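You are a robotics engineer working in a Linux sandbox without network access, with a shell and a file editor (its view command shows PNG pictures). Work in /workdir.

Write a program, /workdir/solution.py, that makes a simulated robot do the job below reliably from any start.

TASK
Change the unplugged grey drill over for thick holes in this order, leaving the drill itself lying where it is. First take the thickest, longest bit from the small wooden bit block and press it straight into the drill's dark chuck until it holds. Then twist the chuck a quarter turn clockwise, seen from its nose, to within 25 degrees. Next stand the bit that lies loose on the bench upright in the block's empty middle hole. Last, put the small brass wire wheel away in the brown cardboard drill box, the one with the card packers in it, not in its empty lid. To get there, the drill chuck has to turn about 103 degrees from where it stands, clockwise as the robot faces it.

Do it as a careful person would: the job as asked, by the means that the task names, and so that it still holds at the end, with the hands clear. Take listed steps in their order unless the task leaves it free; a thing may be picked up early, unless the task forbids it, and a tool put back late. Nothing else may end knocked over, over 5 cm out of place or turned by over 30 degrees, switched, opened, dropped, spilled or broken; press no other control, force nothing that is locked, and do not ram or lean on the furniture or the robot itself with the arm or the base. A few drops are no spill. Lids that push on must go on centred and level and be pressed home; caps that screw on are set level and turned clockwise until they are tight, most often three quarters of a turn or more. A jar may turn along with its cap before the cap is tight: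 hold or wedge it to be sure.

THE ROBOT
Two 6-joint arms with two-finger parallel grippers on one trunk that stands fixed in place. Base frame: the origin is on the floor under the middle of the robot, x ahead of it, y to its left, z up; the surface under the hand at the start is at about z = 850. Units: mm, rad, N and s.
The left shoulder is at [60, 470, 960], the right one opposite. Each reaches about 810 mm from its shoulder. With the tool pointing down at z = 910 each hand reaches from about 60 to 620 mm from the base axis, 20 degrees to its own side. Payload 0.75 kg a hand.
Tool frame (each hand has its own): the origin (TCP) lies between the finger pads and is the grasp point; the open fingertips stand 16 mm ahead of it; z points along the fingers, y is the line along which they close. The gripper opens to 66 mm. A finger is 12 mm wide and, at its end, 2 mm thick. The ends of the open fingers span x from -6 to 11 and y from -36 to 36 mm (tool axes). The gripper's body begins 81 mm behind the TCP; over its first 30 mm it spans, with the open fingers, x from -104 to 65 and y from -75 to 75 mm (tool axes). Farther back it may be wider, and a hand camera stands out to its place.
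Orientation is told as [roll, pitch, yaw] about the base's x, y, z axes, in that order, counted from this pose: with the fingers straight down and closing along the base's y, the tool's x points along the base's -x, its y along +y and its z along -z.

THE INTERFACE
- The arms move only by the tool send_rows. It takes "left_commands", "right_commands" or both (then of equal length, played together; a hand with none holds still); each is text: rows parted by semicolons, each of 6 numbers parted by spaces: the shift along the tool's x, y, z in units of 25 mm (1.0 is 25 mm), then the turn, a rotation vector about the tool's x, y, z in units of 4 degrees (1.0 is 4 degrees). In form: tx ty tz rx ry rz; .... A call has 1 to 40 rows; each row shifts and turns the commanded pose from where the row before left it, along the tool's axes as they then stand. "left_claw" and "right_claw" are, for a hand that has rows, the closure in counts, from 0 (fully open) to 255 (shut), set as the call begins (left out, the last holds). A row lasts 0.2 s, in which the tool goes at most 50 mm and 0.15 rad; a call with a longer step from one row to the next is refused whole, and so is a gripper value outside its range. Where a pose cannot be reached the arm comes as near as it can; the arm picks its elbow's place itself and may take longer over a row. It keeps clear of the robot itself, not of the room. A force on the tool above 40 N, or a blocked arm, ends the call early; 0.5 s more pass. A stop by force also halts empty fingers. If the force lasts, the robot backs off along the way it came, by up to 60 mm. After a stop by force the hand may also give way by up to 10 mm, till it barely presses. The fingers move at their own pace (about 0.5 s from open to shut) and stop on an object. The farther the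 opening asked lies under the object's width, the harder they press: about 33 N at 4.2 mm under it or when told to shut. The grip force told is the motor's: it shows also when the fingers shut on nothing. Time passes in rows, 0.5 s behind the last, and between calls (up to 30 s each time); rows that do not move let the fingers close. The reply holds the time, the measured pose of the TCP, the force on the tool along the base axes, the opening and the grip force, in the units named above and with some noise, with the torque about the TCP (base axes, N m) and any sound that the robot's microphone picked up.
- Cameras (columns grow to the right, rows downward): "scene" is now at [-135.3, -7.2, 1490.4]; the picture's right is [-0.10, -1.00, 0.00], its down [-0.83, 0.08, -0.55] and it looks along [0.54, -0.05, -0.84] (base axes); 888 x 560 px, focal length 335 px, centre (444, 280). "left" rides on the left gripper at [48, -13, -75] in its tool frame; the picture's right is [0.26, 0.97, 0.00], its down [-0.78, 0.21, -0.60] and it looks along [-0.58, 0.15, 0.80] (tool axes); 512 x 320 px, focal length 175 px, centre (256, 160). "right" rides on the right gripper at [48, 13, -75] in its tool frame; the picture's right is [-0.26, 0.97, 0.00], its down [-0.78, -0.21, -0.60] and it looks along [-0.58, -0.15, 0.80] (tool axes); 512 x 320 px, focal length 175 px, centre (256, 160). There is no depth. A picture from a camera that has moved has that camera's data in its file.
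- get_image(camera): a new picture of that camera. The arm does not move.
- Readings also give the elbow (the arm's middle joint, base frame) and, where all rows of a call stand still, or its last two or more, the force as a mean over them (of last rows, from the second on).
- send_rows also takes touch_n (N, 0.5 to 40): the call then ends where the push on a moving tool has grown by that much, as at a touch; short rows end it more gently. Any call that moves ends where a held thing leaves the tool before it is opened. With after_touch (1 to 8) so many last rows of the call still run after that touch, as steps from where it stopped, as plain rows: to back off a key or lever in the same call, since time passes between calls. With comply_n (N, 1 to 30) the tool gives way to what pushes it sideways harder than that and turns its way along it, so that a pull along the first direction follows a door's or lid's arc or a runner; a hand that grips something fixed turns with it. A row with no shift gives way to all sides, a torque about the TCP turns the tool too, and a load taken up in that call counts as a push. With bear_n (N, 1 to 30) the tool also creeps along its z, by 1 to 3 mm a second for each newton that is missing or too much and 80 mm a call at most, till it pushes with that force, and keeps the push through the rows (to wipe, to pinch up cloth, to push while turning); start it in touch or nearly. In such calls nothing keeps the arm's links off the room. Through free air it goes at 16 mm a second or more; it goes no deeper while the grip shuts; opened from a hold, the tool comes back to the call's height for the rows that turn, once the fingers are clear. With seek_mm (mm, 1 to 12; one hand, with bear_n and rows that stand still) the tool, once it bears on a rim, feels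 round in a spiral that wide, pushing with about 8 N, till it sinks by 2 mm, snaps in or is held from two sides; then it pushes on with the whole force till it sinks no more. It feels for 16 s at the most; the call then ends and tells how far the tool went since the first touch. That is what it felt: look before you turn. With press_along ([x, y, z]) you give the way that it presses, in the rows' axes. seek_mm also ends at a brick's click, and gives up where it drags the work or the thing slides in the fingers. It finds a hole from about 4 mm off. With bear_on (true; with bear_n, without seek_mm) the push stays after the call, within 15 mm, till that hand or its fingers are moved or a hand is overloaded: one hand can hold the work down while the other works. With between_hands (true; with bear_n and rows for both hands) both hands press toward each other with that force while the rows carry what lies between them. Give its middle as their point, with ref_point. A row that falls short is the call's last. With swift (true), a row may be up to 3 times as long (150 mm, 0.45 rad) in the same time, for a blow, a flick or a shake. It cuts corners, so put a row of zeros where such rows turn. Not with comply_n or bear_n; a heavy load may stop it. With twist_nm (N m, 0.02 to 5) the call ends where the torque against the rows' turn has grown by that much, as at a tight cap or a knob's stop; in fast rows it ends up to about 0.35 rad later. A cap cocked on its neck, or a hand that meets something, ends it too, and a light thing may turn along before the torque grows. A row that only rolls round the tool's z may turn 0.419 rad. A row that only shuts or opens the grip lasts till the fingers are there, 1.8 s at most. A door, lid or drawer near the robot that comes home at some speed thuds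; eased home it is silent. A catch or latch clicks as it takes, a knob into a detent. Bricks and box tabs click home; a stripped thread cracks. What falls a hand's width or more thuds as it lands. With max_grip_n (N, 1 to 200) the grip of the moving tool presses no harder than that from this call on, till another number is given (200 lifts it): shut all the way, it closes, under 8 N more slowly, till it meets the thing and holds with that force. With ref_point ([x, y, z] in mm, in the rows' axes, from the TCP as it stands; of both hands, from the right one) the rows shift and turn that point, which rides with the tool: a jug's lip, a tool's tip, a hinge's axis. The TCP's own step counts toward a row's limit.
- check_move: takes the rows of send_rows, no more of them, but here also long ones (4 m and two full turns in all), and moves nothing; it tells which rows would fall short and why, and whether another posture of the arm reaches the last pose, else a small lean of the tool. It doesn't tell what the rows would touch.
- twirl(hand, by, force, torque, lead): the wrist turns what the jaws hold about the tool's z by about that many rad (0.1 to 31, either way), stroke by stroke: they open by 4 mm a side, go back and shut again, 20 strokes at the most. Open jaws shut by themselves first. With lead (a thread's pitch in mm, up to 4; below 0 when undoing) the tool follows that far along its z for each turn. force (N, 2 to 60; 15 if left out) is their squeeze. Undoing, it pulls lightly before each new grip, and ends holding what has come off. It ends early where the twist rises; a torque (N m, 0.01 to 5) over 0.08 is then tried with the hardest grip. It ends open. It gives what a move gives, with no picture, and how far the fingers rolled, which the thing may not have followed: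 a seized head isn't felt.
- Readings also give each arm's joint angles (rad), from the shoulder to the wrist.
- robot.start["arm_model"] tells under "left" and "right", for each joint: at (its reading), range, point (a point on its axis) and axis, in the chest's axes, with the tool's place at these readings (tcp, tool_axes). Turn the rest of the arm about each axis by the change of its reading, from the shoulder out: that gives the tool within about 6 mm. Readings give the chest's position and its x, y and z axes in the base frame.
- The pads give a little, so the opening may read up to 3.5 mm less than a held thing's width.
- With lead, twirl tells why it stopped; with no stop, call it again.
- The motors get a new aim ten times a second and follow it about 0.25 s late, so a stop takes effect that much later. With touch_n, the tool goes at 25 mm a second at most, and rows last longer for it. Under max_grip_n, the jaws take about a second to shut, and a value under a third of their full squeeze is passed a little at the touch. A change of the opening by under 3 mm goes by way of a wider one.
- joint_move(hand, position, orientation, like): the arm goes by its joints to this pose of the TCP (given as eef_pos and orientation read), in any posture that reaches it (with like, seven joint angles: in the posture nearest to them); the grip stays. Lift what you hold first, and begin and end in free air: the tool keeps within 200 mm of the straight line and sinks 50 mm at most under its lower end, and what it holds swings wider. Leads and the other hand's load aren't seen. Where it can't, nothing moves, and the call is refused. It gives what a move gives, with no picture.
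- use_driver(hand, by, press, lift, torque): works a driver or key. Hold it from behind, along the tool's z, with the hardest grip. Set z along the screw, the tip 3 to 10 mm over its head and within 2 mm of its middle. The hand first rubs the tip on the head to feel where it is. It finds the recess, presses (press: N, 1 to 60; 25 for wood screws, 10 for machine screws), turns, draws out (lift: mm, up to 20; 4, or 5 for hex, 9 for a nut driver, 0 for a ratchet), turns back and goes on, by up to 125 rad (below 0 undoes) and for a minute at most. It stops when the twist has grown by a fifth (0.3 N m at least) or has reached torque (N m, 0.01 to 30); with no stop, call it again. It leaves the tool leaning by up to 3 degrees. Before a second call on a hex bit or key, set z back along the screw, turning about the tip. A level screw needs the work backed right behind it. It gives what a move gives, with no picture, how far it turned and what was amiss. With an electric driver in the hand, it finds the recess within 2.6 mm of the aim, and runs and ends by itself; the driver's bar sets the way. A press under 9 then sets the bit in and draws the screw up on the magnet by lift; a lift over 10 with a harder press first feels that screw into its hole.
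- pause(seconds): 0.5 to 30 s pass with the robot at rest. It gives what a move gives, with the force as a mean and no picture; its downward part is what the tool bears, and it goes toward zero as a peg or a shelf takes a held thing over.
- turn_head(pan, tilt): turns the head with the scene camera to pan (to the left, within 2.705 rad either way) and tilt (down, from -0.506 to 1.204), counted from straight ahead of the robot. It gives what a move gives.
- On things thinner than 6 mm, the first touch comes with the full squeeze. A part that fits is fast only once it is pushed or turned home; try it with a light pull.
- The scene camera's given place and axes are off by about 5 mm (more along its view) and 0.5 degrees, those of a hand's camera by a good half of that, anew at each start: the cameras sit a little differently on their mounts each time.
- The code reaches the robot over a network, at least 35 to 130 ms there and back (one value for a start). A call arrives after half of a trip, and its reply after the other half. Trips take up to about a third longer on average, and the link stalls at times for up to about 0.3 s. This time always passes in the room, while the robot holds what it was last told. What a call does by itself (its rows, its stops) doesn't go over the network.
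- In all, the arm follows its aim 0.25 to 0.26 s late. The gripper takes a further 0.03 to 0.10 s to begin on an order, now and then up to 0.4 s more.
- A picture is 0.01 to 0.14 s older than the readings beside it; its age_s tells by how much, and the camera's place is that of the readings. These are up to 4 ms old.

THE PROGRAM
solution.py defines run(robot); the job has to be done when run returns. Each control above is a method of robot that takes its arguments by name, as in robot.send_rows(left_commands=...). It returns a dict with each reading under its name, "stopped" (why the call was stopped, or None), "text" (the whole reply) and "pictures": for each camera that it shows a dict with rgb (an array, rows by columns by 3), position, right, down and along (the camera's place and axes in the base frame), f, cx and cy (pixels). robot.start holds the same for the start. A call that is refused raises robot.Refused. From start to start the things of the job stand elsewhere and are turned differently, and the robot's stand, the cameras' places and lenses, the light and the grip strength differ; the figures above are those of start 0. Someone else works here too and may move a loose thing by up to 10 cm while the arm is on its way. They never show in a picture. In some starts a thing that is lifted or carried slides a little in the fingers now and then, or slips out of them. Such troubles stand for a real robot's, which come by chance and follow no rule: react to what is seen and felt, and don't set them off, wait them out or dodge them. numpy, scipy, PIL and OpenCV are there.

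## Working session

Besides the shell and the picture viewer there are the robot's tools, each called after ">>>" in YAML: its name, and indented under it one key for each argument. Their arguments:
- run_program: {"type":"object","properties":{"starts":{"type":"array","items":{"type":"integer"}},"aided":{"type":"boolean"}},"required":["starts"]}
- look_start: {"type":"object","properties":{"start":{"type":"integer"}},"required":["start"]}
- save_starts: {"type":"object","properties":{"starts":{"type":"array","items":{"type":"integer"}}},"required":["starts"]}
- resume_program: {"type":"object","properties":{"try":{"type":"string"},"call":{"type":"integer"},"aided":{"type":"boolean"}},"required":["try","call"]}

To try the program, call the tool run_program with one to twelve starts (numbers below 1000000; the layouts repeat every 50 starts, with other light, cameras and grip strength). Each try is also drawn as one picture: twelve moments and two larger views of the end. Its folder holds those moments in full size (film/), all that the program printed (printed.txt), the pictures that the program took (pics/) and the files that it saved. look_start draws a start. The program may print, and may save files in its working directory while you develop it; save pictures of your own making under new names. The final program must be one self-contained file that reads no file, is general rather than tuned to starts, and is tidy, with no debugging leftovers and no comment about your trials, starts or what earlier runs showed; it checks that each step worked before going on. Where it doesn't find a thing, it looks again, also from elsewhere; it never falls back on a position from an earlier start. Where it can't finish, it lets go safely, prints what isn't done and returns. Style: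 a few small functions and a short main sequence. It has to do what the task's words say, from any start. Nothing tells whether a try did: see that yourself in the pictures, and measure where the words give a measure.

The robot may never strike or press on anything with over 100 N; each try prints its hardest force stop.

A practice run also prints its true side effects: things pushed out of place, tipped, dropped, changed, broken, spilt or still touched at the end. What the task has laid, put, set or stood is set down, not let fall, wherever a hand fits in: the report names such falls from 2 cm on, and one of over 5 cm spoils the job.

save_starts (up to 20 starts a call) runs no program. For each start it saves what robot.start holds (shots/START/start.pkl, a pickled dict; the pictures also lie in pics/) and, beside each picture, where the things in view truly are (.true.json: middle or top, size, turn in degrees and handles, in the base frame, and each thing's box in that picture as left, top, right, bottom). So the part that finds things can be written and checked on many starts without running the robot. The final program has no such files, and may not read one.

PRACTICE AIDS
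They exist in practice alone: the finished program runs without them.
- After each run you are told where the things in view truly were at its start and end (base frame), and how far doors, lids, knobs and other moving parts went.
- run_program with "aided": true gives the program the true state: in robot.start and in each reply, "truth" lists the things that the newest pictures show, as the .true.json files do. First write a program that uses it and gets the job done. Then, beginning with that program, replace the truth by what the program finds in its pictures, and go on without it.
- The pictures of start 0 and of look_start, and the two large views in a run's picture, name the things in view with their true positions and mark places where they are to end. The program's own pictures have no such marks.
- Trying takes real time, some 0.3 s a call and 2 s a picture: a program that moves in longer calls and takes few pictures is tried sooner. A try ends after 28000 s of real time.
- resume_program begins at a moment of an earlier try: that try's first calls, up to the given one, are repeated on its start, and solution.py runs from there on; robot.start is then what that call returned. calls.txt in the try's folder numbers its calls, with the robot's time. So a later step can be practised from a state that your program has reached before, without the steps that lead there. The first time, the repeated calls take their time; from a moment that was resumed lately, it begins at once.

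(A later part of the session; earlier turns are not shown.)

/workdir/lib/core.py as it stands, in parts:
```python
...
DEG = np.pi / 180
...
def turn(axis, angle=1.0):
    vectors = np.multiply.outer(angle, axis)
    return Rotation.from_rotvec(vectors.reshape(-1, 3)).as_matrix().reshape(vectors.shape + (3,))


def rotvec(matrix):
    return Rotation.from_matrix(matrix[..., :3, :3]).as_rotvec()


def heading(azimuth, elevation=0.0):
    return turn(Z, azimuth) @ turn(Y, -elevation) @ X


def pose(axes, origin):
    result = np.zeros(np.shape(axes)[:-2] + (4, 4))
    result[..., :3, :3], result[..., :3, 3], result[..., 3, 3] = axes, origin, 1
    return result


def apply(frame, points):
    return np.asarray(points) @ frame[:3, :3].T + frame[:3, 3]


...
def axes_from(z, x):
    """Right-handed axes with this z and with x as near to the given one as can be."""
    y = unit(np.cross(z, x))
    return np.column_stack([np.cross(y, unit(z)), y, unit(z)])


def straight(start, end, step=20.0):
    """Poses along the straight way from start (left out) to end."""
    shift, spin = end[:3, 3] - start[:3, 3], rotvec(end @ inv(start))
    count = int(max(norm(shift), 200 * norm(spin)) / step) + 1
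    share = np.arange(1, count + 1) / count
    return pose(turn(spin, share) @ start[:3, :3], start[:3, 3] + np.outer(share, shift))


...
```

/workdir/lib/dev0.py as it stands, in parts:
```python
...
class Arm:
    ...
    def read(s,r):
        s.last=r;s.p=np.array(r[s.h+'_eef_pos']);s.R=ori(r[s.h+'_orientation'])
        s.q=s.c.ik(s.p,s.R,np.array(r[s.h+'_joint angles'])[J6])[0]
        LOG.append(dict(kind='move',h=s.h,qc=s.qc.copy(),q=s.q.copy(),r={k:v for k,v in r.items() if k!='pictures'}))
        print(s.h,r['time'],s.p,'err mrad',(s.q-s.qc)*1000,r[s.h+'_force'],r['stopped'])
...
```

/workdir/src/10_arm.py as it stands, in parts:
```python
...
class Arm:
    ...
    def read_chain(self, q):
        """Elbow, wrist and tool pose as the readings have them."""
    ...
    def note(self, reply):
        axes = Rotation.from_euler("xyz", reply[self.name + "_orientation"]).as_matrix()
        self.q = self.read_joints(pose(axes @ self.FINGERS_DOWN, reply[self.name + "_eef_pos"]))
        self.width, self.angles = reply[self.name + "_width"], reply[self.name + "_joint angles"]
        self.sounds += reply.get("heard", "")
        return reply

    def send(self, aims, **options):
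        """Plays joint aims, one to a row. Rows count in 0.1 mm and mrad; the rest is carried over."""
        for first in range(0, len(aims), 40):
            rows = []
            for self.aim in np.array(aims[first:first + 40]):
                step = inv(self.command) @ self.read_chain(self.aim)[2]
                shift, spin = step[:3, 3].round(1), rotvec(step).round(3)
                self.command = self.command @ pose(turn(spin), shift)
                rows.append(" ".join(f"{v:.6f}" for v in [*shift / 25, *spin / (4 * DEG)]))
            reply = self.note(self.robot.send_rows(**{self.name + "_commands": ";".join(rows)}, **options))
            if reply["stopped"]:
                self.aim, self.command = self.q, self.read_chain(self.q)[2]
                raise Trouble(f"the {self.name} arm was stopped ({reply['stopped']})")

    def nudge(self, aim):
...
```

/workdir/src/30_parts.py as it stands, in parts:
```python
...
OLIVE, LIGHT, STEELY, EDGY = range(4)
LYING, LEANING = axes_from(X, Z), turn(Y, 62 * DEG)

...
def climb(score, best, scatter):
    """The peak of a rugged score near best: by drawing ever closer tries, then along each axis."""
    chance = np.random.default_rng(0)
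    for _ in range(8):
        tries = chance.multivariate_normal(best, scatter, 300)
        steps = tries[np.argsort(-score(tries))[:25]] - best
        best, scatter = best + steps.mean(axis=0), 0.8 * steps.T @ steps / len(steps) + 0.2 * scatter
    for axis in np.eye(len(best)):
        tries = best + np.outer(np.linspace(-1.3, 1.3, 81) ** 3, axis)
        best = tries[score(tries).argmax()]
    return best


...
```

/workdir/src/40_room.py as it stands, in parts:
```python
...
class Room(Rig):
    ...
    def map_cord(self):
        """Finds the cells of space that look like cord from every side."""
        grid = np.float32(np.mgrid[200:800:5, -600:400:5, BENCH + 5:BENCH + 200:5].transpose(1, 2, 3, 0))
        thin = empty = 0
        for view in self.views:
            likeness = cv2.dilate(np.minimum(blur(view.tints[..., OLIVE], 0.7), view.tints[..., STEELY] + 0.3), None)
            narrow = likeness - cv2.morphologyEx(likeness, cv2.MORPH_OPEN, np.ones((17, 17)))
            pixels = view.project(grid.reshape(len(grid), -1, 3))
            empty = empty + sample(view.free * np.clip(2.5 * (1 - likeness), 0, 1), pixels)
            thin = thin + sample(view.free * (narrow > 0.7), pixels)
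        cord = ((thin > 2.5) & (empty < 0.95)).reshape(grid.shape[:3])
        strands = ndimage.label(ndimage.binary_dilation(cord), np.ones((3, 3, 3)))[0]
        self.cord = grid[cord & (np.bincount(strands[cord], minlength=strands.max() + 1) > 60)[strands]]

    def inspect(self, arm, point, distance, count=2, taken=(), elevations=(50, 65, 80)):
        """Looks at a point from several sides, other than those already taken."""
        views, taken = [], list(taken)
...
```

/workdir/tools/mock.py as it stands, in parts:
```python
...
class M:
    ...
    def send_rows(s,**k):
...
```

```bash
cd /workdir; cat src/50_job.py src/90_main.py; cat tools/build.sh; cat exp/trace.py; cat lib/devtrace.py
```

```text
# --------------------------------------------------------------------- job

PADS = np.array([2.7, 0, 4])  # the middle of the finger pads
FINGERTIPS = np.array([0.8, 0, 13])
DOWNWARD = pose(turn(X, np.pi), 0)
HOLE_DEPTH, CHUCK_DEPTH = 22, 13
TWIST = 97 * DEG


def bit_hold(point, slant, reach):
    """A bit through this point of the tool, its shank slanted from the fingers toward the camera."""
    shank = turn(Y, slant * DEG) @ Z
    return pose(axes_from(shank, -Z), point + reach * shank)


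def take(room, arm, part, views, holds, opening):
    """Picks up a part by the best of these holds, each a cost and the part's pose in the tool frame."""
    options = []
    for cost, hold in holds:
        goal = room.places[part] @ inv(hold)
        options.append((cost, arm, [ahead(goal, -APPROACH), ahead(goal, -20), goal, shifted(goal, 40 * Z)], hold))
    _, way, hold = room.choose(options, opening, but=part)
    arm.grip(opening)
    room.travel(arm, way[0])
    if not room.confirm(part, [*views, room.look(arm)], (0.5, 0.5, 0.5, 0.01, 0.01, 0)):
        raise Trouble(f"the {part.name} is no longer where it was")
    goal = room.places[part] @ inv(hold)
    arm.move(ahead(goal, -6))
    arm.settle(goal, FINGERTIPS)
    if arm.grip(0) < 2:
        raise Trouble(f"the fingers missed the {part.name}")
    arm.held, arm.hold = part, pose(axes_from(hold[:3, 2], -Z), hold[:3, 3])
    del room.places[part]
    arm.move(shifted(arm.tool(), 40 * Z), 5)


def take_lying_bit(room, part):
    views = room.locate(part, room.right, 170)
    ends = room.places[part], ahead(room.places[part], -part.length) @ DOWNWARD
    room.places[part] = min(ends, key=lambda end: flutedness(part, end, views))
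    holds = [((slant - 50) / 10, bit_hold(FINGERTIPS, slant, reach)) for slant in (50, 55, 60, 70) for reach in (50, 58)]
    take(room, room.right, part, views, holds, 22)


def take_thick_bit(room):
    """Takes the thick bit from whichever end of the block it stands in, or else from the bench."""
    views = room.locate(BLOCK, room.right, 230, 3)
    stands = []
    for block in room.places[BLOCK], ahead(room.places[BLOCK], 0, np.pi):
        guess = ahead(block @ shifted(DOWNWARD, 42 * X), HOLE_DEPTH)
        place = fit(THICK_BIT, guess, views, (0.3, 0.3, 0.3, 0.02, 0.02, 0))
        stands.append((clearness(THICK_BIT, place, views), block, place))
    score, block, place = max(stands, key=lambda stand: stand[0])
    if score < room.CLEAR:
        return take_lying_bit(room, THICK_BIT)
    room.places.update({BLOCK: block, THICK_BIT: place})
    room.map_cord()
    holds = [(0, ahead(bit_hold(PADS, 50, 55), 0, spin * DEG)) for spin in range(0, 360, 10)]
    take(room, room.right, THICK_BIT, views, holds, 24)


def gauge(room):
    """Shows the bit in the right hand to the left hand's camera, to measure just how it is held."""
    arm, options = room.right, []
    for x, y, z in product((100, 140), (-120, -60, 0), (90, 130, 170)):
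        place = ahead(pose(LYING, (room.front + x, y, BENCH + z)), 0, 40 * DEG)
        options.append((z / 100, arm, [place @ inv(arm.hold)]))
    room.travel(arm, room.choose(options)[1][0])
    own, shank = room.look(arm), ahead(arm.tool() @ arm.hold, -20)
    sight = unit(np.cross(np.cross(shank[:3, 2], own.place - shank[:3, 3]), shank[:3, 2]))
    views = [own, *room.inspect(room.left, shank[:3, 3], 115, 3, 2 * [sight, shank[:3, 2], -shank[:3, 2]], (25, 40, 55))]
    riding = [view.riding(arm) for view in views]
    for spread in (5, 2, 8, 0.04, 0.1, 0), (1, 1, 2, 0.02, 0.02, 0):
        arm.hold = fit(arm.held, arm.hold, riding, spread)
    if clearness(arm.held, arm.hold, riding) < room.CLEAR:
        raise Trouble(f"the {arm.held.name} is not to be made out in the hand")
    return views


def check_hold(arm, view):
    """Raises if the hand's own camera shows that the bit has slid since it was gauged."""
    view = view.riding(arm)
    now = fit(arm.held, arm.hold, [view], (0.3, 1, 4, 0.02, 0.01, 0))
    if norm(view.project(now[:3, 3]) - view.project(arm.hold[:3, 3])) > 3:
        raise Trouble(f"the {arm.held.name} has slid in the fingers")


def chuck_grip(drill, roll, lean, camera):
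    """The fingers across the chuck, rolled clockwise from above, the camera behind (1) or before it (-1)."""
    axes = turn(Z, roll * DEG) @ turn(Y, lean * DEG) @ axes_from(-X, camera * Z)
    return drill @ pose(axes, 28 * Z - axes @ PADS)


def seize_chuck(room, arm, goal):
    arm.grip(50)
    room.travel(arm, ahead(goal, -APPROACH))
    arm.move(ahead(goal, -4))
    arm.settle(goal, PADS)
    if not 28 < arm.grip(0) < 36:
        raise Trouble("the fingers missed the chuck")


def press_home(room, roll):
    """Presses the bit into the chuck, which the left hand backs, till it snaps in; then tries it with a pull."""
    left, right, tip = room.left, room.right, room.right.hold[:3, 3]
    stay, axis = left.tool(), room.places[DRILL][:3, 2]

    def push(advance, force):
        chuck = shifted(room.places[DRILL], -left.gap(stay, PADS))
        depth = (apply(right.tool(), tip) - chuck[:3, 3]) @ axis
        right.press(ahead(chuck, depth + advance, roll) @ inv(right.hold), tip, force * axis)
        if depth > 4:
            left.press(stay, PADS, -0.5 * force * axis)
        return (apply(right.tool(), tip) - chuck[:3, 3]) @ axis

    left.sounds = right.sounds = ""
    depth = force = 0
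    for _ in range(45):
        before, depth = depth, push(2, force)
        if "snap" in left.sounds + right.sounds or force > (28 if depth > 5 else 7):
            break
        force += 2 * (depth < before + 0.7)
    for share in 0.5, 0:
        depth = push(0, share * force)
    pulled = min(push(0, -4), push(0, -4))
    push(0, 0)
    if pulled < CHUCK_DEPTH - 4:
        right.move(shifted(right.tool(), -25 * axis), 3)
        raise Trouble("the thick bit did not go home in the chuck")


def chuck_thick_bit(room):
    """press the thick bit into the chuck"""
    left, right = room.left, room.right
    if right.held is not THICK_BIT:
        take_thick_bit(room)
    gauged = gauge(room)
    views = room.locate(DRILL, left, 170)

    def before_chuck(distance, roll):
        return ahead(room.places[DRILL], -distance, roll) @ inv(right.hold)

    _, way, roll = room.choose([((roll - 0.5) ** 2, right, [before_chuck(d, roll) for d in (30, 10, -CHUCK_DEPTH)], roll)
                                for roll in np.arange(0, 50, 5) * DEG])
    room.travel(right, shifted(way[0], 20 * Z))
    grips = [(abs(roll + 45) / 20, chuck_grip(room.places[DRILL], roll, lean, -1))
             for roll in range(-60, -10, 5) for lean in (0, 10)]
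    seize_chuck(room, left, room.choose([(cost, left, [ahead(grip, -APPROACH), grip]) for cost, grip in grips], 50)[1][1])
    right.move(before_chuck(10, roll))
    right.settle(before_chuck(8, roll), right.hold[:3, 3], 1.5)
    close = [room.look(left), room.look(right)]
    check_hold(right, close[1])
    if not room.confirm(DRILL, views + close, (1, 2, 2, 0.01, 0.01, 0)):
        raise Trouble("the drill is no longer where it was")
    room.places[DRILL] = fit(NOSE, room.places[DRILL], close)
    right.hold = fit(THICK_BIT, right.hold, [view.riding(right) for view in gauged + close], (1, 1, 1, 0.01, 0.01, 0))
    right.settle(before_chuck(1, roll), right.hold[:3, 3], 0.5, 15)
    press_home(room, roll)
    right.let_go(24)
    left.let_go(50)
    room.park(left)
    look_at_chuck(room)


def look_at_chuck(room):
    """Finds the drill anew, and makes sure that the thick bit sticks in it."""
    views = room.inspect(room.right, apply(room.places[DRILL], -15 * Z), 170)
    if not room.confirm(DRILL, views, (1, 5, 5, 0.04, 0.01, 0)):
        views = room.locate(DRILL, room.right, 230)
    room.places[THICK_BIT] = ahead(room.places[DRILL], CHUCK_DEPTH)
    if not room.confirm(THICK_BIT, views, (0.5, 0.5, 2, 0.015, 0.015, 0)):
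        del room.places[THICK_BIT]
        raise Trouble("the thick bit is not in the chuck")
    return views


def twist_chuck(room):
    """twist the chuck a quarter turn"""
    for _ in range(6):
        rest, drill = (TWIST - room.twisted) / DEG, room.places[DRILL]
        if rest < 5:
            return look_at_chuck(room)
        options = []
        for arm, strokes, first, lean, camera in product((room.left, room.right), (1, 2, 3, 4), range(-55, 40, 10), (5, 20), (1, -1)):
            if first + rest / strokes < 60:
                grips = [chuck_grip(drill, roll, lean, camera) for roll in np.linspace(first, first + rest / strokes, 3)]
                options.append((strokes + abs(2 * first + rest / strokes) / 100, arm,
                                [ahead(grips[0], -APPROACH), *grips, ahead(grips[-1], -APPROACH)], rest / strokes * DEG))
        arm, way, angle = room.choose(options, 50)
        seize_chuck(room, arm, way[1])
        start = arm.tool()
        arc = np.array([about(drill[:3, 3], turn(drill[:3, 2], part)) @ start for part in span(0, angle, 0.05)[1:]])
        try:
            arm.follow(arm.joints(arc))
            arm.settle(arc[-1], PADS, 1.5, 2)
        finally:
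            room.twisted += rotvec(arm.tool() @ inv(start)) @ drill[:3, 2]
        arm.let_go(50)
        room.confirm(DRILL, [room.look(arm)], (0.3, 3, 3, 0.02, 0.003, 0))
    raise Trouble("the chuck does not turn")


def sink_into_hole(room, spin, views):
    """Tries the bit's end at the middle hole, and close around it, till it sinks in."""
    arm, tip = room.right, room.right.hold[:3, 3]
    for x, y in (0, 0), (0.9, 0), (-0.9, 0), (0, 0.8), (0, -0.8), (1.8, 0), (-1.8, 0):
        arm.settle(ahead(room.places[BLOCK] @ DOWNWARD, -5, spin) @ inv(arm.hold), tip, 1.5)
        views = [*views[-1:], room.look(arm)]
        check_hold(arm, views[-1])
        if not room.confirm(BLOCK, views[-1:], (1.5, 1.5, 0.1, 0.001, 0.001, 0.02)):
            raise Trouble("the block is no longer where it was")
        mouth = ahead(room.places[BLOCK] @ DOWNWARD, 0, spin) @ pose(np.eye(3), (x, y, 0)) @ inv(arm.hold)
        arm.settle(shifted(mouth, 2.5 * Z), tip, 0.3, 16)
        arm.settle(shifted(mouth, -4 * Z), tip, 1, 3)
        if arm.gap(mouth, tip)[2] > 2.5:
            return
    raise Trouble("the loose bit does not find the hole")


def stand_loose_bit(room):
    """stand the loose bit in the block's middle hole"""
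    arm = room.right
    if arm.held is not LOOSE_BIT:
        take_lying_bit(room, LOOSE_BIT)
    gauge(room)
    room.park(room.left)
    views = room.locate(BLOCK, arm, 230)
    hole = room.places[BLOCK] @ DOWNWARD
    options = []
    for spin in np.arange(0, 360, 10) * DEG:
        way = [ahead(hole, depth, spin) @ inv(arm.hold) for depth in (-40, -10, HOLE_DEPTH - 2)]
        options.append((0, arm, [*way, ahead(way[-1], -APPROACH)], spin))
    _, way, spin = room.choose(options, 20)
    room.travel(arm, way[0])
    arm.move(way[1])
    sink_into_hole(room, spin, views)
    tip = arm.hold[:3, 3]
    seat = shifted(arm.tool(), arm.gap(way[2], tip)[2] * Z)
    arm.move(seat, 3)
    arm.settle(seat, tip, 2, 3)
    arm.let_go(20)
    room.places[LOOSE_BIT] = ahead(hole, HOLE_DEPTH)
    views = room.locate(BLOCK, arm, 230)
    room.places[LOOSE_BIT] = ahead(room.places[BLOCK] @ DOWNWARD, HOLE_DEPTH)
    if not room.confirm(LOOSE_BIT, views, (0.3, 0.3, 2, 0.03, 0.03, 0)):
        del room.places[LOOSE_BIT]
        raise Trouble("the loose bit does not stand in the block")


def box_wheel(room):
    """put the wire wheel in the drill box"""
    arm = room.left
    if arm.held is not WHEEL:
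        holds = [(abs(abs(slant) - 30) / 15, pose(turn(Y, slant * DEG), PADS) @ ahead(DOWNWARD, 0, spin * DEG))
                 for slant in (-60, -45, -30, -15, 15, 30, 45, 60) for spin in range(0, 360, 20)]
        take(room, arm, WHEEL, room.locate(WHEEL, arm), holds, 66)
    room.locate(BOX, arm, 280, 1)
    box = room.places[BOX]
    spot = min((apply(box, (x, 0, -48)) for x in (-30, 30)), key=lambda point: point[0])
    options = []
    for yaw in range(0, 360, 15):
        goal = pose(turn(Z, yaw * DEG) @ LEANING, spot) @ inv(arm.hold)
        options.append((0, arm, [shifted(goal, 100 * Z), shifted(goal, 50 * Z), goal, ahead(goal, -APPROACH)]))
    way = room.choose(options, 66)[1]
    room.travel(arm, way[0])
    arm.move(shifted(way[2], 8 * Z))
    arm.settle(shifted(way[2], -2 * Z), PADS, 1, 3)
    arm.let_go(66)
    room.places[WHEEL] = way[2] @ arm.hold
    views = room.inspect(arm, spot, 200, elevations=(65, 80))
    if not room.confirm(WHEEL, views, (6, 6, 6, 0.2, 0.1, 0)):
        room.locate(WHEEL, arm)
    if (np.abs(apply(inv(box), room.places[WHEEL][:3, 3])) > (100, 120, 74)).any():
        raise Trouble("the wire wheel is not in the box")


def back_off(room):
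    """Frees both hands from whatever they touch; what a hand carries, it keeps."""
    for arm in room.right, room.left:
        try:
            arm.relax()
            if arm.held and arm.width > 2:
                arm.move(shifted(arm.tool(), 40 * Z))
            else:
                arm.let_go(min(arm.width + 20, 66))
        except (Trouble, room.robot.Refused) as trouble:
            print(f"While backing off: {trouble}")


def attempt(step, room, times=5):
    for _ in range(times):
        try:
            step(room)
            return True
        except (Trouble, room.robot.Refused) as trouble:
            print(f"Trying to {step.__doc__}: {trouble}")
            back_off(room)
    return False


def run(robot):
    room = Room(robot)
    views = room.survey()
    for part in DRILL, BLOCK, LOOSE_BIT, WHEEL, BOX:
        room.search(part, views)
    room.map_cord()
    steps = [chuck_thick_bit, twist_chuck, stand_loose_bit, box_wheel]
    while steps and attempt(steps[0], room):
        steps.pop(0)
    for arm in room.left, room.right:
        room.park(arm)
    print("Not done: " + "; ".join(step.__doc__ for step in steps) if steps else "The job is done.")
#!/bin/bash
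# build.sh [exp/x.py] : program (+ experiment) + tracing;  build.sh final : program alone
cd /workdir; cat src/[0-9]*.py > lib/core.py
if [ "$1" = final ]; then cp lib/core.py solution.py; else cat lib/core.py $1 exp/trace.py > solution.py; fi; python3 -m py_compile solution.py


# ======================= dev tracing (not part of the program) =======================
import sys;sys.path.insert(0,'/workdir/lib')
import devtrace
run=devtrace.install(globals())
"""Dev only: wraps the program with a watchdog, a trace and a log."""
from rec import *
import signal,faulthandler,functools,os
def install(G):
    S={}
    def say(*a): print('[%4d %5.0f cpu%4.0f v%d]'%(len(S['rec'].log),S['rec'].t,time.process_time(),len(S['rec'].rig.views)),*a)
    G['say']=say
    def wrap(owner,name,after):
        get=owner.get if isinstance(owner,dict) else lambda n:getattr(owner,n,None)
        f=get(name)
        if f is None:return
        @functools.wraps(f)
        def g(*a,**k):
            n=len(S['rec'].log);r=f(*a,**k)
            try: after(r,n,*a,**k)
            except Exception as e: print('trace error',name,repr(e))
            return r
        owner.__setitem__(name,g) if isinstance(owner,dict) else setattr(owner,name,g)
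    Room,Arm=G['Room'],G['Arm'];A=np.array
    init=Room.__init__
    def init2(s,r): init(s,r);S['rec'].rig=s
    Room.__init__=init2
    S['fits']=[]
    def vid(v): return [i for i,w in enumerate(S['rec'].rig.views) if w.rgb is v.rgb][0]
    NAME={'thick bit':('thick drill bit',-53),'loose bit':('medium drill bit',-47),'drill':('drill chuck nose',7),'chuck':('drill chuck nose',7),'bit block':('drill bit block',-15),'wire wheel':('wire wheel',-20),'drill box':('cardboard drill box',-37)}
    def tr(n):
        t=S['rec'].truth.get(n)
        return '' if not t else '%s %s %s %s'%(n.split()[0],A(t['centre'],int),t.get('yaw',t.get('now')),t.get('tilt',''))
    def f_fit(r,n,part,guess,views,spread=None):
        ids=[vid(v) for v in views];riding=views[0] is not S['rec'].rig.views[ids[0]]
        S['fits'].append(dict(part=part.name,guess=guess,ids=ids,poses=[v.pose for v in views],spread=spread,result=r,truth=dict(S['rec'].truth),by=sys._getframe(2).f_code.co_name,call=n))
        nm,z=NAME.get(part.name,('',0));t=S['rec'].truth.get(nm);p=S['rec'].rig.right.tool()@r if riding else r
        say('fit#%d'%(len(S['fits'])-1),part.name,r[:3,3].round(1),'d',G['apply'](np.linalg.inv(guess),r[:3,3]).round(1),'c %.2f'%G['clearness'](part,r,views),
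            A([G['clearness'](part,r,[v]) for v in views[-4:]]),'err',(G['apply'](p,[0,0,z])-t['centre']).round(1) if t else '')
    wrap(G,'fit',f_fit)
    def f_choose(r,n,room,options,opening=None,but=None):
        who=sys._getframe(2).f_code.co_name;arm=r[0]
        c=room.clearances(arm.hand(opening or arm.width)+arm.load(),r[1],room.obstacles(arm,but)).min(1)
        if who!='inspect' or c.min()<20: say('choose',who,arm.name,'clear',np.minimum(c,99).astype(int),'q',arm.joints(r[1][-1]),[x for x in r[2:] if np.ndim(x)==0])
    wrap(Room,'choose',f_choose)
    follow=Arm.follow
    def follow2(arm,path,*a,**k):
        room=S['rec'].rig
        if sys._getframe(1).f_code.co_name=='travel':
            c=room.clearances(arm.hand(arm.width)+arm.load(),arm.tool(path),room.obstacles(arm)).min(0)
            if c.min()<14: say('travel',arm.name,'clear',np.minimum(c,99).astype(int))
        return follow(arm,path,*a,**k)
    Arm.follow=follow2
    wrap(Arm,'settle',lambda r,n,arm,goal,point=np.zeros(3),*a,**k:say('settle',arm.name,len(S['rec'].log)-n,arm.gap(goal,point).round(1),tr('drill bit block') if arm.held else ''))
    wrap(Arm,'press',lambda r,n,arm,goal,point,force:say('press',arm.name,force.round(0),'at',G['apply'](arm.tool(),point).round(1),'gap',arm.gap(goal,point).round(1),'F',S['rec'].last[arm.name+'_force'],tr('thick drill bit') if arm.name=='right' else tr('drill chuck')))
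    wrap(Arm,'grip',lambda r,n,arm,o,*a:o==0 and say('grip',arm.name,r))
    wrap(Arm,'let_go',lambda r,n,arm,*a:say('let go',arm.name,tr('drill chuck'),'twisted %.1f'%np.degrees(S['rec'].rig.twisted)))
    for st in ('chuck_thick_bit','twist_chuck','stand_loose_bit','box_wheel'):
        wrap(G,st,lambda r,n,room,st=st:say('DONE',st,*[tr(x) for x in('thick drill bit','drill chuck','medium drill bit','drill bit block','wire wheel')]))
    real=G['run']
    def run(robot):
        out=sys.stdout;sys.stdout=open('out.txt','w',buffering=1)
        def late(*a): raise KeyboardInterrupt('watchdog')
        limit=G.get('LIMIT',3000)
        faulthandler.dump_traceback_later(limit+90,exit=True,file=sys.stdout)
        try: signal.signal(signal.SIGALRM,late);signal.alarm(limit)
        except ValueError: print('no alarm')
        rec=S['rec']=Rec(robot);t0=time.time()
        try: G.get('main',real)(rec)
        except BaseException: print("\n".join(l for l in traceback.format_exc().split("\n") if "^^" not in l))
        signal.alarm(0);faulthandler.cancel_dump_traceback_later()
        say('END real %.0f s'%(time.time()-t0))
        dump(rec,rec.rig,dict(fits=S['fits'],cord=rec.rig.cord,places={p.name:v for p,v in rec.rig.places.items()}))
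    return run
```

```bash
cd /workdir; python3 - <<'E'
import re
def sub(f,a,b):
    s=open(f).read(); assert s.count(a)==1,(f,a,s.count(a)); open(f,'w').write(s.replace(a,b))
sub('src/10_arm.py','''        for first in range(0, len(aims), 40):
            rows = []
            for self.aim in np.array(aims[first:first + 40]):
                step = inv(self.command) @ self.read_chain(self.aim)[2]
                shift, spin = step[:3, 3].round(1), rotvec(step).round(3)
                self.command = self.command @ pose(turn(spin), shift)
                rows.append(" ".join(f"{v:.6f}" for v in [*shift / 25, *spin / (4 * DEG)]))
            reply = self.note(self.robot.send_rows(**{self.name + "_commands": ";".join(rows)}, **options))
''','''        rows = []
        for self.aim in np.array(aims):
            for goal in straight(self.command, self.read_chain(self.aim)[2], 29):
                step = inv(self.command) @ goal
                shift, spin = step[:3, 3].round(1), rotvec(step).round(3)
                self.command = self.command @ pose(turn(spin), shift)
                rows.append(" ".join(f"{v:.6f}" for v in [*shift / 25, *spin / (4 * DEG)]))
        for first in range(0, len(rows), 40):
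            options[self.name + "_commands"] = ";".join(rows[first:first + 40])
            reply = self.note(self.robot.send_rows(**options))
''')
sub('src/30_parts.py',"LYING, LEANING = axes_from(X, Z), turn(Y, 62 * DEG)","LYING, LEANING = axes_from(X, Z), axes_from(heading(0, 28 * DEG), Z)")
sub('src/50_job.py','''        for arm, strokes, first, lean, camera in product((room.left, room.right), (1, 2, 3, 4), range(-55, 40, 10), (5, 20), (1, -1)):
''','''        for arm, strokes, first, lean, camera in product((room.left, room.right), range(1, int(rest / 30) + 2),
                                                         range(-55, 40, 10), (5, 20), (1, -1)):
''')
sub('src/50_job.py','''    for _ in range(6):
        rest, drill''','''    for _ in range(8):
        rest, drill''')
sub('src/40_room.py','''        self.cord = grid[cord & (np.bincount(strands[cord], minlength=strands.max() + 1) > 60)[strands]]
''','''        self.cord = grid[cord & (np.bincount(strands[cord], minlength=strands.max() + 1) > 60)[strands]]
        for part, place in self.places.items():
            self.cord = self.cord[cKDTree(apply(place, part.points)).query(self.cord)[0] > 10]
''')
E
cat tools/mock.py | head -80; cat lib/rec.py; cat lib/off.py
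```

```text
"""mock.py RUN : dry-run solution.py on a kinematic mock; survey from the recorded run, later vision stubbed"""
import sys,os,pickle,glob,numpy as np,importlib.util
from scipy.spatial.transform import Rotation as Ro
sys.path.insert(0,'/workdir/lib');import off,devtrace
rig0,D=off.load(sys.argv[1]);FD=np.diag([-1.,1,-1])
class M:
    class Refused(Exception):pass
    start=D['start']
    def __init__(s):
        s.T={};s.w={};s.t=0;s.n=0
        for h in('left','right'):
            T=np.eye(4);T[:3,3]=s.start[h+'_eef_pos'];T[:3,:3]=Ro.from_euler('xyz',s.start[h+'_orientation']).as_matrix()@FD;s.T[h]=T;s.w[h]=66
        s.q={h:getattr(rig0,h).read_joints(T) for h,T in s.T.items()}
    def real(s,h):
        a=getattr(rig0,h);aim=a.read_joints(s.T[h]);s.q[h]=np.clip(s.q[h],aim-a.lag(aim,np.ones(6)),aim-a.lag(aim,-np.ones(6)));return a.read_chain(s.q[h])[2]
    def r(s):
        s.t+=.6;r=dict(time=s.t,stopped=None,text='')
        for h in s.T:
            T=s.real(h);r.update({h+'_eef_pos':T[:3,3],h+'_orientation':Ro.from_matrix(T[:3,:3]@FD).as_euler('xyz'),h+'_width':s.w[h],h+'_force':[0,0,0],h+'_grip_force':0,h+'_joint angles':[0]*7})
        return r
    def send_rows(s,**k):
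        stack=[f.name for f in __import__('traceback').extract_stack()]
        for h in s.T:
            if h+'_commands' in k:
                rows=[np.array(x.split(),float) for x in k[h+'_commands'].split(';')];assert len(rows)<=40
                for x in rows:
                    if np.linalg.norm(x[:3])*25>50 or np.linalg.norm(x[3:])*np.radians(4)>.15: raise s.Refused('long row')
                for x in rows:
                    S=np.eye(4);S[:3,3]=x[:3]*25;S[:3,:3]=Ro.from_rotvec(x[3:]*np.radians(4)).as_matrix();s.T[h]=s.T[h]@S;s.t+=.2;s.real(h)
            if h+'_claw' in k: s.w[h]=max(32 if 'seize_chuck' in stack else 47 if 'box_wheel' in stack else 5,66*(1-k[h+'_claw']/255))
        s.n+='press_home' in stack
        return dict(s.r(),**({'heard':'snap'} if s.n==13 else {}))
    def joint_move(s,hand,position,orientation,**k):
        s.T[hand][:3,3]=position;s.T[hand][:3,:3]=Ro.from_euler('xyz',orientation).as_matrix()@FD;return s.r()
    def pause(s,**k):return s.r()
    turn_head=pause
    def get_image(s,camera):
        v=[v for v in D['views'] if (v['arm'] or 'scene')==camera][0]
        T=v['told'] if camera=='scene' else s.real(camera)@getattr(rig0,camera).mount
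        return dict(stopped=None,pictures={camera:dict(rgb=v['rgb'],f=v['f'],cx=v['lens'][0,2]+.5,cy=v['lens'][1,2]+.5,position=T[:3,3],right=T[:3,0],down=T[:3,1],along=T[:3,2])})
os.makedirs('/tmp/mock',exist_ok=True);os.chdir('/tmp/mock')
G={'__name__':'solution'};exec(compile(open('/workdir/solution.py').read().split('# ======================= dev')[0],'/workdir/solution.py','exec'),G)
Room=G['Room'];sv=Room.survey;Room.match=lambda *a:False
def survey(s):
    V=rig0.views[:11 if '019'<sys.argv[1]<'020' else 15];m={rig0.left:s.left,rig0.right:s.right,None:None}
    for v in V: v.__class__=G['View'];v.arm=m[v.arm];v.hands={m[a]:b for a,b in v.hands.items()};v.real=True
    s.views+=V;s.reference=V[0];s.errors=rig0.errors;s.assume(s.errors);sv(s);return V
Room.survey=survey
fit,cl,mc=G['fit'],G['clearness'],Room.map_cord
G['fit']=lambda p,g,V,s=None:fit(p,g,V,s) if hasattr(V[-1],'real') else g
G['clearness']=lambda p,g,V:cl(p,g,V) if hasattr(V[-1],'real') else 1/(1+1e-3*np.linalg.norm(g[:3,3]-(D.get('truth0') or D['truth'])['thick drill bit']['centre']))
G['flutedness']=lambda p,g,V:-g[0,3]
def map_cord(s):
    V=s.views;s.views=[v for v in V if hasattr(v,'real')];mc(s);s.views=V
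Room.map_cord=map_cord
devtrace.install(G)(M())
"""Dev only: records every call and the views."""
import pickle,time,sys,traceback,numpy as np
np.set_printoptions(precision=2,suppress=True,linewidth=200)
class Rec:
    def __init__(s,robot):
        s._r=robot;s.start=robot.start;s.Refused=robot.Refused;s.log=[];s.truth={};s.t=0;s._note(robot.start);s.rig=None;s.states=[];s.truth0=None
    def _note(s,r):
        for t in r.get('truth') or []: s.truth[t['name']+('_top' if 'top' in t else '')]=t
        s.t=r.get('time',s.t)
    def __getattr__(s,n):
        def f(**k):
            if s.rig: s.states.append((len(s.log),[(a.q.copy(),a.aim.copy(),a.width) for a in (s.rig.left,s.rig.right)],len(s.rig.views),s.rig.errors.copy()))
            try: r=getattr(s._r,n)(**k)
            except s.Refused as e: print('   [refused %s: %s]'%(n,e));raise
            s._note(r);s.last=r
            s.log.append((n,k,{a:b for a,b in r.items() if a!='pictures'}))
            if r.get('stopped'):print('   [call %d %s stopped: %s]'%(len(s.log),n,r['stopped']))
            for a in r:
                if 'sound' in a or 'heard' in a: print('   [call %d %s: %s]'%(len(s.log),a,r[a]))
            return r
        return f
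def dump(rec,rig,extra=None):
    V=[dict(rgb=v.rgb,pose=v.pose,told=v.told,f=v.f,lens=v.lens,q=v.q,arm=v.arm.name if v.arm else None,tag=getattr(v,'tag',None),matches=v.matches,width=getattr(v,'width',None),hands=list(v.hands.values())) for v in rig.views] if rig else []
    pickle.dump(dict(start=rec.start,log=rec.log,views=V,errors=rig.errors if rig else None,truth=rec.truth,truth0=rec.truth0,extra=extra,states=rec.states),open('log.pkl','wb'))
"""Dev only: load logs offline."""
import sys,pickle;sys.path.insert(0,'/workdir/lib')
from core import *
np.set_printoptions(precision=2,suppress=True,linewidth=200)
class Fake:
    def __init__(s,start): s.start=start
def load(run):
    import glob
    D=pickle.load(open(glob.glob(f'/workdir/runs/{run}/log.pkl')[0],'rb'))
    rig=Room(Fake(D['start']))
    H=[]
    for n,k,r in D['log']:
        if 'left_eef_pos' in r: rig.left.note(r);rig.right.note(r)
        if n=='get_image':H.append({a:(a.q,a.width) for a in (rig.left,rig.right)})
    for d,h in zip(D['views'],H):
        T=d['told'];v=View(dict(rgb=d['rgb'],f=d['f'],cx=d['lens'][0,2]+.5,cy=d['lens'][1,2]+.5,position=T[:3,3],right=T[:3,0],down=T[:3,1],along=T[:3,2]),getattr(rig,d['arm']) if d['arm'] else None)
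        v.tag=d['tag'];v.hands=dict(zip((rig.left,rig.right),d['hands'])) if run>='020' else h;v.matches=d['matches'];rig.views.append(v)
        if d.get('width') is not None: v.width=d['width']
        if rig.reference is None and v.arm is None: rig.reference=v
    rig.errors=D['errors'];rig.assume(rig.errors)
    return rig,D
def crop(v,c,r,size=600,gamma=1,draw=()):
    u=v.project(c) if len(c)==3 else np.array(c,float)
    if len(c)==3: r=r*v.f/max(20,(np.array(c)-v.place)@v.pose[:3,2])
    s=size/(2*r);M=np.array([[s,0,size/2-s*u[0]],[0,s,size/2-s*u[1]]])
    im=cv2.warpAffine(v.rgb,M,(size,size),flags=cv2.INTER_CUBIC)
    im=np.ascontiguousarray((255*(im/255.)**gamma).astype(np.uint8)[...,::-1])
    for pts,col in draw:
        pts=np.asarray(pts)
        if not len(pts):continue
        for p in (v.project(pts.reshape(-1,3)) if pts.shape[-1]==3 else pts):
            cv2.circle(im,tuple(int(a*16) for a in np.clip(M@[*p,1],-1e5,1e5)),20,col,-1,cv2.LINE_AA,4)
    return im
def sheet(ims,cols,out='view/a.png',labels=None):
    ims=[np.ascontiguousarray(i) for i in ims]
    for i,l in zip(ims,labels or []):cv2.putText(i,str(l),(4,18),0,.55,(0,255,255),1)
    while len(ims)%cols:ims.append(ims[0]*0)
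    cv2.imwrite('/workdir/'+out,np.vstack([np.hstack(ims[i:i+cols]) for i in range(0,len(ims),cols)]))
def rect(v,o,ex,ey,xr,yr,s,gamma=.55,grid=10):
    xs=np.arange(xr[0],xr[1],1/s);ys=np.arange(yr[0],yr[1],1/s)
    P=np.array(o)+xs[None,:,None]*ex+ys[:,None,None]*ey
    uv=v.project(P).astype(np.float32)
    im=cv2.remap(v.rgb,uv[...,0],uv[...,1],cv2.INTER_CUBIC)
    im=np.ascontiguousarray((255*(im/255.)**gamma).astype(np.uint8)[...,::-1]);g=im.copy()
    if grid:
      for x in range(int(np.ceil(xr[0]/grid))*grid,xr[1],grid):cv2.line(g,(int((x-xr[0])*s),0),(int((x-xr[0])*s),9999),(0,255,0) if x else (0,0,255))
      for y in range(int(np.ceil(yr[0]/grid))*grid,yr[1],grid):cv2.line(g,(0,int((y-yr[0])*s)),(9999,int((y-yr[0])*s)),(0,255,0) if y else (0,0,255))
    return cv2.addWeighted(im,.6,g,.4,0)

def shot(k):
    import json,glob
    S=pickle.load(open(f'/workdir/shots/{k}/start.pkl','rb'));rig=Rig(Fake(S))
    v=View(S['pictures']['scene']);rig.keep(v)
    J=json.load(open(glob.glob(f'/workdir/shots/{k}/**/*scene*.true.json',recursive=True)[0]))
    J=J if isinstance(J,list) else [x for x in J.values() if isinstance(x,list)][0]
    return rig,{t['name']+('_top' if 'top' in t else ''):t for t in J}
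def show(m,lo,hi):
    return cv2.applyColorMap(np.uint8(np.clip((m-lo)/(hi-lo),0,1)*255).T[::-1,::-1].copy(),cv2.COLORMAP_VIRIDIS)
```

```bash
cd /workdir; tools/build.sh; time timeout 500 python3 tools/mock.py 012_start4; grep -v -E "\] (press|fit#|settle)" /tmp/mock/out.txt | cut -c1-200 | head -70
```

```text
[  42    78 cpu  18 v33] choose take right clear [21 12 29 17 26 99 14 99] q [ 0.84  1.04  0.63 -0.83  1.41  1.55] []
[  48    86 cpu  19 v34] grip right 5
[  49    89 cpu  19 v34] choose gauge right clear [77 82 84 99 73 83 99 99 86] q [ 1.26  0.48  1.7  -1.3   0.51 -0.51] []
[  64   134 cpu  23 v40] choose chuck_thick_bit right clear [20 23 36 49 24 25 37 97  2] q [ 1.12  0.64  1.58 -1.07  0.53 -0.95] [np.float64(0.4363323129985824)]
[  65   135 cpu  23 v40] choose chuck_thick_bit left clear [ 6  9 20 13 41 99 41 99] q [-0.93  1.05  0.64  0.05  1.15 -0.92] []
[  66   137 cpu  23 v40] travel left clear [43 47 99 99 99 99 99 99 99 99 99 99 34 11]
[  70   144 cpu  23 v40] grip left 32
   [call 88 heard: snap]
Trying to press the thick bit into the chuck: the thick bit did not go home in the chuck
[ 104   175 cpu  23 v42] let go left drill [437 -21 883] 1.1  twisted 0.0
[ 104   175 cpu  23 v42] choose gauge right clear [77 82 84 99 73 83 99 99 86] q [ 1.26  0.48  1.7  -1.3   0.51 -0.51] []
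[ 118   209 cpu  26 v48] choose chuck_thick_bit right clear [20 23 36 49 25 25 37 97  2] q [ 1.12  0.64  1.58 -1.07  0.53 -0.95] [np.float64(0.4363323129985824)]
[ 119   210 cpu  27 v48] choose chuck_thick_bit left clear [ 6  9 20 13 41 99 41 99] q [-0.93  1.05  0.64  0.05  1.15 -0.92] []
[ 120   211 cpu  27 v48] travel left clear [43 47 99 99 99 99 99 99 99 99 99 99 34 11]
[ 124   219 cpu  27 v48] grip left 32
[ 229   303 cpu  27 v50] let go right drill [437 -21 883] 1.1  twisted 0.0
[ 232   307 cpu  27 v50] let go left drill [437 -21 883] 1.1  twisted 0.0
[ 232   307 cpu  28 v50] travel left clear [ 5 26 46 99 99 99 99 99 99 99 99 99 99 99 99 99 99 99 99 99 99 99 99 99 99 99 99]
[ 237   321 cpu  28 v52] DONE chuck_thick_bit thick [ 556 -127  911] 27.0 0 drill [437 -21 883] 1.1  medium [ 366 -230  853] -90.0 90 drill [ 519 -146  865] 27.0 0 wire [395  93 874] 5.0 0
[ 237   321 cpu  28 v52] choose twist_chuck right clear [ 9  9 18 12 34 42 99 99] q [ 0.85  0.59  1.39  0.09  0.59 -2.22] [0.5643231248114999]
[ 242   330 cpu  29 v52] grip right 32
[ 246   337 cpu  29 v52] let go right drill [437 -21 883] 1.1  twisted 32.3
[ 247   337 cpu  29 v53] choose twist_chuck right clear [ 9  9 18 12 34 42 99 99] q [ 0.85  0.59  1.39  0.09  0.59 -2.22] [np.float64(0.5644112926685836)]
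[ 252   345 cpu  30 v53] grip right 32
[ 256   352 cpu  30 v53] let go right drill [437 -21 883] 1.1  twisted 64.6
[ 257   352 cpu  30 v54] choose twist_chuck right clear [ 9  9 18 12 34 42 99 99] q [ 0.84  0.59  1.39  0.09  0.59 -2.22] [np.float64(0.5648853783883698)]
[ 262   361 cpu  31 v54] grip right 32
[ 266   368 cpu  31 v54] let go right drill [437 -21 883] 1.1  twisted 97.0
[ 271   373 cpu  31 v57] DONE twist_chuck thick [ 556 -127  911] 27.0 0 drill [437 -21 883] 1.1  medium [ 366 -230  853] -90.0 90 drill [ 519 -146  865] 27.0 0 wire [395  93 874] 5.0 0
[ 275   380 cpu  31 v59] choose take right clear [ 0  0 38 38 79 53 99 99] q [ 0.8   0.25  1.9  -0.31  0.8  -2.1 ] []
[ 282   390 cpu  31 v60] grip right 5
[ 283   392 cpu  31 v60] choose gauge right clear [99 99 99 99 99 99 99 99 99] q [ 1.01  0.37  1.44  0.09  0.57 -2.02] []
[ 296   427 cpu  33 v66] choose stand_loose_bit right clear [13  1 24 12  8 99  9 43  1] q [ 1.05  0.95  1.06 -1.18  1.49  2.  ] [np.float64(4.1887902047863905)]
[ 296   427 cpu  35 v66] travel right clear [99 99 99 99 99 99 99 99 99 99 99 99 99 99 99 99 99 99 99 99 99 99 99 99 99 99 99 99 99 99 99 99 99 99 99 99 99 99 99 99 99 99 99 99 99 99 42 24  5]
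[ 308   448 cpu  35 v67] let go right drill [437 -21 883] 1.1  twisted 97.0
[ 312   457 cpu  35 v69] DONE stand_loose_bit thick [ 556 -127  911] 27.0 0 drill [437 -21 883] 1.1  medium [ 366 -230  853] -90.0 90 drill [ 519 -146  865] 27.0 0 wire [395  93 874] 5.0 0
[ 316   465 cpu  36 v71] choose take left clear [28 19 40 27 99 99 84 99] q [-0.81  0.47  1.52 -0.18  0.67  0.41] []
[ 322   475 cpu  36 v72] grip left 47
[ 325   481 cpu  36 v73] choose box_wheel left clear [14 14  6  9  5  5 99 49  3] q [-0.48  0.75  1.14  0.42  0.78  2.49] []
[ 331   495 cpu  36 v73] let go left drill [437 -21 883] 1.1  twisted 97.0
[ 335   500 cpu  36 v75] DONE box_wheel thick [ 556 -127  911] 27.0 0 drill [437 -21 883] 1.1  medium [ 366 -230  853] -90.0 90 drill [ 519 -146  865] 27.0 0 wire [395  93 874] 5.0 0
The job is done.
[ 337   514 cpu  36 v75] END real 32 s
real	0m32.678s
user	0m36.028s
sys	0m0.383s
```

>>> run_program:
  starts: [0,2]
  aided: true

```text
start 0: the program ran to its end; ended at 766 s after 522 calls; force stops 0; side effects: none; picture: runs/020_start0/film.png
truly, at the start (base frame, mm): drill chuck nose middle [355.0, -66.0, 874.0], turned 92.0 degrees; drill chuck middle [374.0, -73.0, 877.0], turned to 12.8 degrees (shut 0.0, open 360.0); medium drill bit middle [316.0, -280.0, 853.0], turned -90.0 degrees; bit block slot top [476.0, -374.0, 857.0], turned -50.0 degrees; wire wheel middle [391.0, 198.0, 874.0], turned 69.0 degrees; cardboard drill box top [619.0, 210.0, 853.0], turned -85.0 degrees; thin drill bit middle [449.0, -342.0, 899.0], turned -50.0 degrees; thick drill bit middle [503.0, -406.0, 911.0], turned -50.0 degrees; drill bit block middle [476.0, -374.0, 865.0], turned -50.0 degrees; electric drill middle [485.0, -79.0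, 892.0], turned -21.0 degrees; drill trigger middle [518.0, -78.0, 896.0], slid to -0.0 (shut 0.0, open 7.0); drill plug middle [567.0, -214.0, 872.0], turned -102.0 degrees; grey drill cord middle [547.0, -80.0, 911.0]; wood chip middle [543.0, -495.0, 852.0], turned -120.0 degrees; cardboard drill box middle [619.0, 210.0, 887.0], turned -85.0 degrees; cartridge fuse middle [384.0, -620.0, 857.0], turned -80.0 degrees
truly, at the end (base frame, mm): drill chuck nose middle [362.0, -58.0, 875.0], turned -100.0 degrees; drill chuck middle [382.0, -61.0, 877.0], turned to -72.5 degrees (shut 0.0, open 360.0); medium drill bit middle [473.0, -371.0, 905.0], turned 127.0 degrees; bit block slot top [473.0, -371.0, 857.0], turned -51.0 degrees; wire wheel middle [594.0, 196.0, 868.0], turned -83.0 degrees; cardboard drill box top [619.0, 210.0, 853.0], turned -85.0 degrees; cartridge fuse middle [384.0, -620.0, 857.0], turned -80.0 degrees; drill bit block middle [473.0, -371.0, 865.0], turned -51.0 degrees; timber batten middle [300.0, 720.0, 870.0], turned -88.0 degrees; cartridge fuse middle [384.0, -695.0, 857.0], turned -105.0 degrees; wood chip middle [543.0, -495.0, 852.0], turned -120.0 degrees; cardboard box lid middle [598.0, 465.0, 926.0], turned -85.0 degrees; marked pine block middle [490.0, 700.0, 867.0], turned -86.0 degrees; gate battery middle [495.0, -740.0, 897.0], turned -87.0 degrees
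truly, parts that move: drill chuck turns from 0 (shut) to 360 (open) degrees: 12.8 at the start, -72.5 to 24 on the way, -72.5 at the end; drill trigger slides from 0 (shut) to 7 (open) mm: -0 at the start, -0 to 1.8 on the way, -0 at the end; blue charger black clamp lever turns from 0 (shut) to 28 (open) degrees: -0 at the start, -0 to -0 on the way, -0 at the end; blue charger red clamp lever turns from 0 (shut) to 28 (open) degrees: -0 at the start, -0 to -0 on the way, -0 at the end; multimeter dial turns from 0 (shut) to 180 (open) degrees: 0 at the start, 0 to 0 on the way, 0 at the end

start 2: the program ran to its end; ended at 607 s after 327 calls; force stops 0; side effects: none; picture: runs/020_start2/film.png
truly, at the start (base frame, mm): drill chuck nose middle [367.0, -19.0, 883.0], turned 89.0 degrees; drill chuck middle [387.0, -19.0, 883.0], turned to 1.2 degrees (shut 0.0, open 360.0); medium drill bit middle [316.0, -230.0, 853.0], turned -90.0 degrees; bit block slot top [370.0, -375.0, 857.0], turned 172.0 degrees; wire wheel middle [249.0, 142.0, 874.0], turned 158.0 degrees; cardboard drill box top [619.0, 260.0, 853.0], turned -85.0 degrees; thick drill bit middle [328.0, -369.0, 911.0], turned 172.0 degrees; thin drill bit middle [412.0, -381.0, 899.0], turned 172.0 degrees; drill bit block middle [370.0, -375.0, 865.0], turned 172.0 degrees; electric drill middle [494.0, 14.0, 877.0], turned -1.0 degrees; grey drill cord middle [541.0, -216.0, 896.0]; drill trigger middle [525.0, 26.0, 874.0], slid to -0.0 (shut 0.0, open 7.0); drill plug middle [584.0, -150.0, 871.0], turned -90.0 degrees; wood chip middle [543.0, -445.0, 852.0], turned -120.0 degrees
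truly, at the end (base frame, mm): drill chuck nose middle [366.0, -15.0, 884.0], turned -92.0 degrees; drill chuck middle [387.0, -16.0, 884.0], turned to -98.2 degrees (shut 0.0, open 360.0); medium drill bit middle [372.0, -372.0, 905.0], turned 5.0 degrees; bit block slot top [370.0, -374.0, 857.0], turned 172.0 degrees; wire wheel middle [595.0, 241.0, 867.0], turned 45.0 degrees; cardboard drill box top [619.0, 260.0, 853.0], turned -85.0 degrees; thin drill bit middle [411.0, -380.0, 899.0], turned 172.0 degrees; drill bit block middle [370.0, -374.0, 865.0], turned 172.0 degrees; cartridge fuse middle [384.0, -570.0, 857.0], turned -80.0 degrees; cartridge fuse middle [384.0, -645.0, 857.0], turned -105.0 degrees; wood chip middle [543.0, -445.0, 852.0], turned -120.0 degrees; timber batten middle [300.0, 770.0, 870.0], turned -88.0 degrees; gate battery middle [495.0, -690.0, 897.0], turned -87.0 degrees; cardboard box lid middle [599.0, 516.0, 926.0], turned -85.0 degrees; grey drill cord middle [538.0, -214.0, 894.0]; inner bench outlet switch middle [625.0, -645.0, 1033.0], turned to 0.0 degrees (shut 0.0, open 48.0)
truly, parts that move: drill chuck turns from 0 (shut) to 360 (open) degrees: 1.2 at the start, -98.2 to 1.2 on the way, -98.2 at the end; drill trigger slides from 0 (shut) to 7 (open) mm: -0 at the start, -0 to -0 on the way, -0 at the end; inner bench outlet switch turns from 0 (shut) to 48 (open) degrees: 0 at the start, 0 to 0 on the way, 0 at the end; start key slides from 0 (shut) to 2 (open) mm: -0 at the start, -0 to -0 on the way, -0 at the end; multimeter dial turns from 0 (shut) to 180 (open) degrees: 0 at the start, 0 to 0 on the way, 0 at the end
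```

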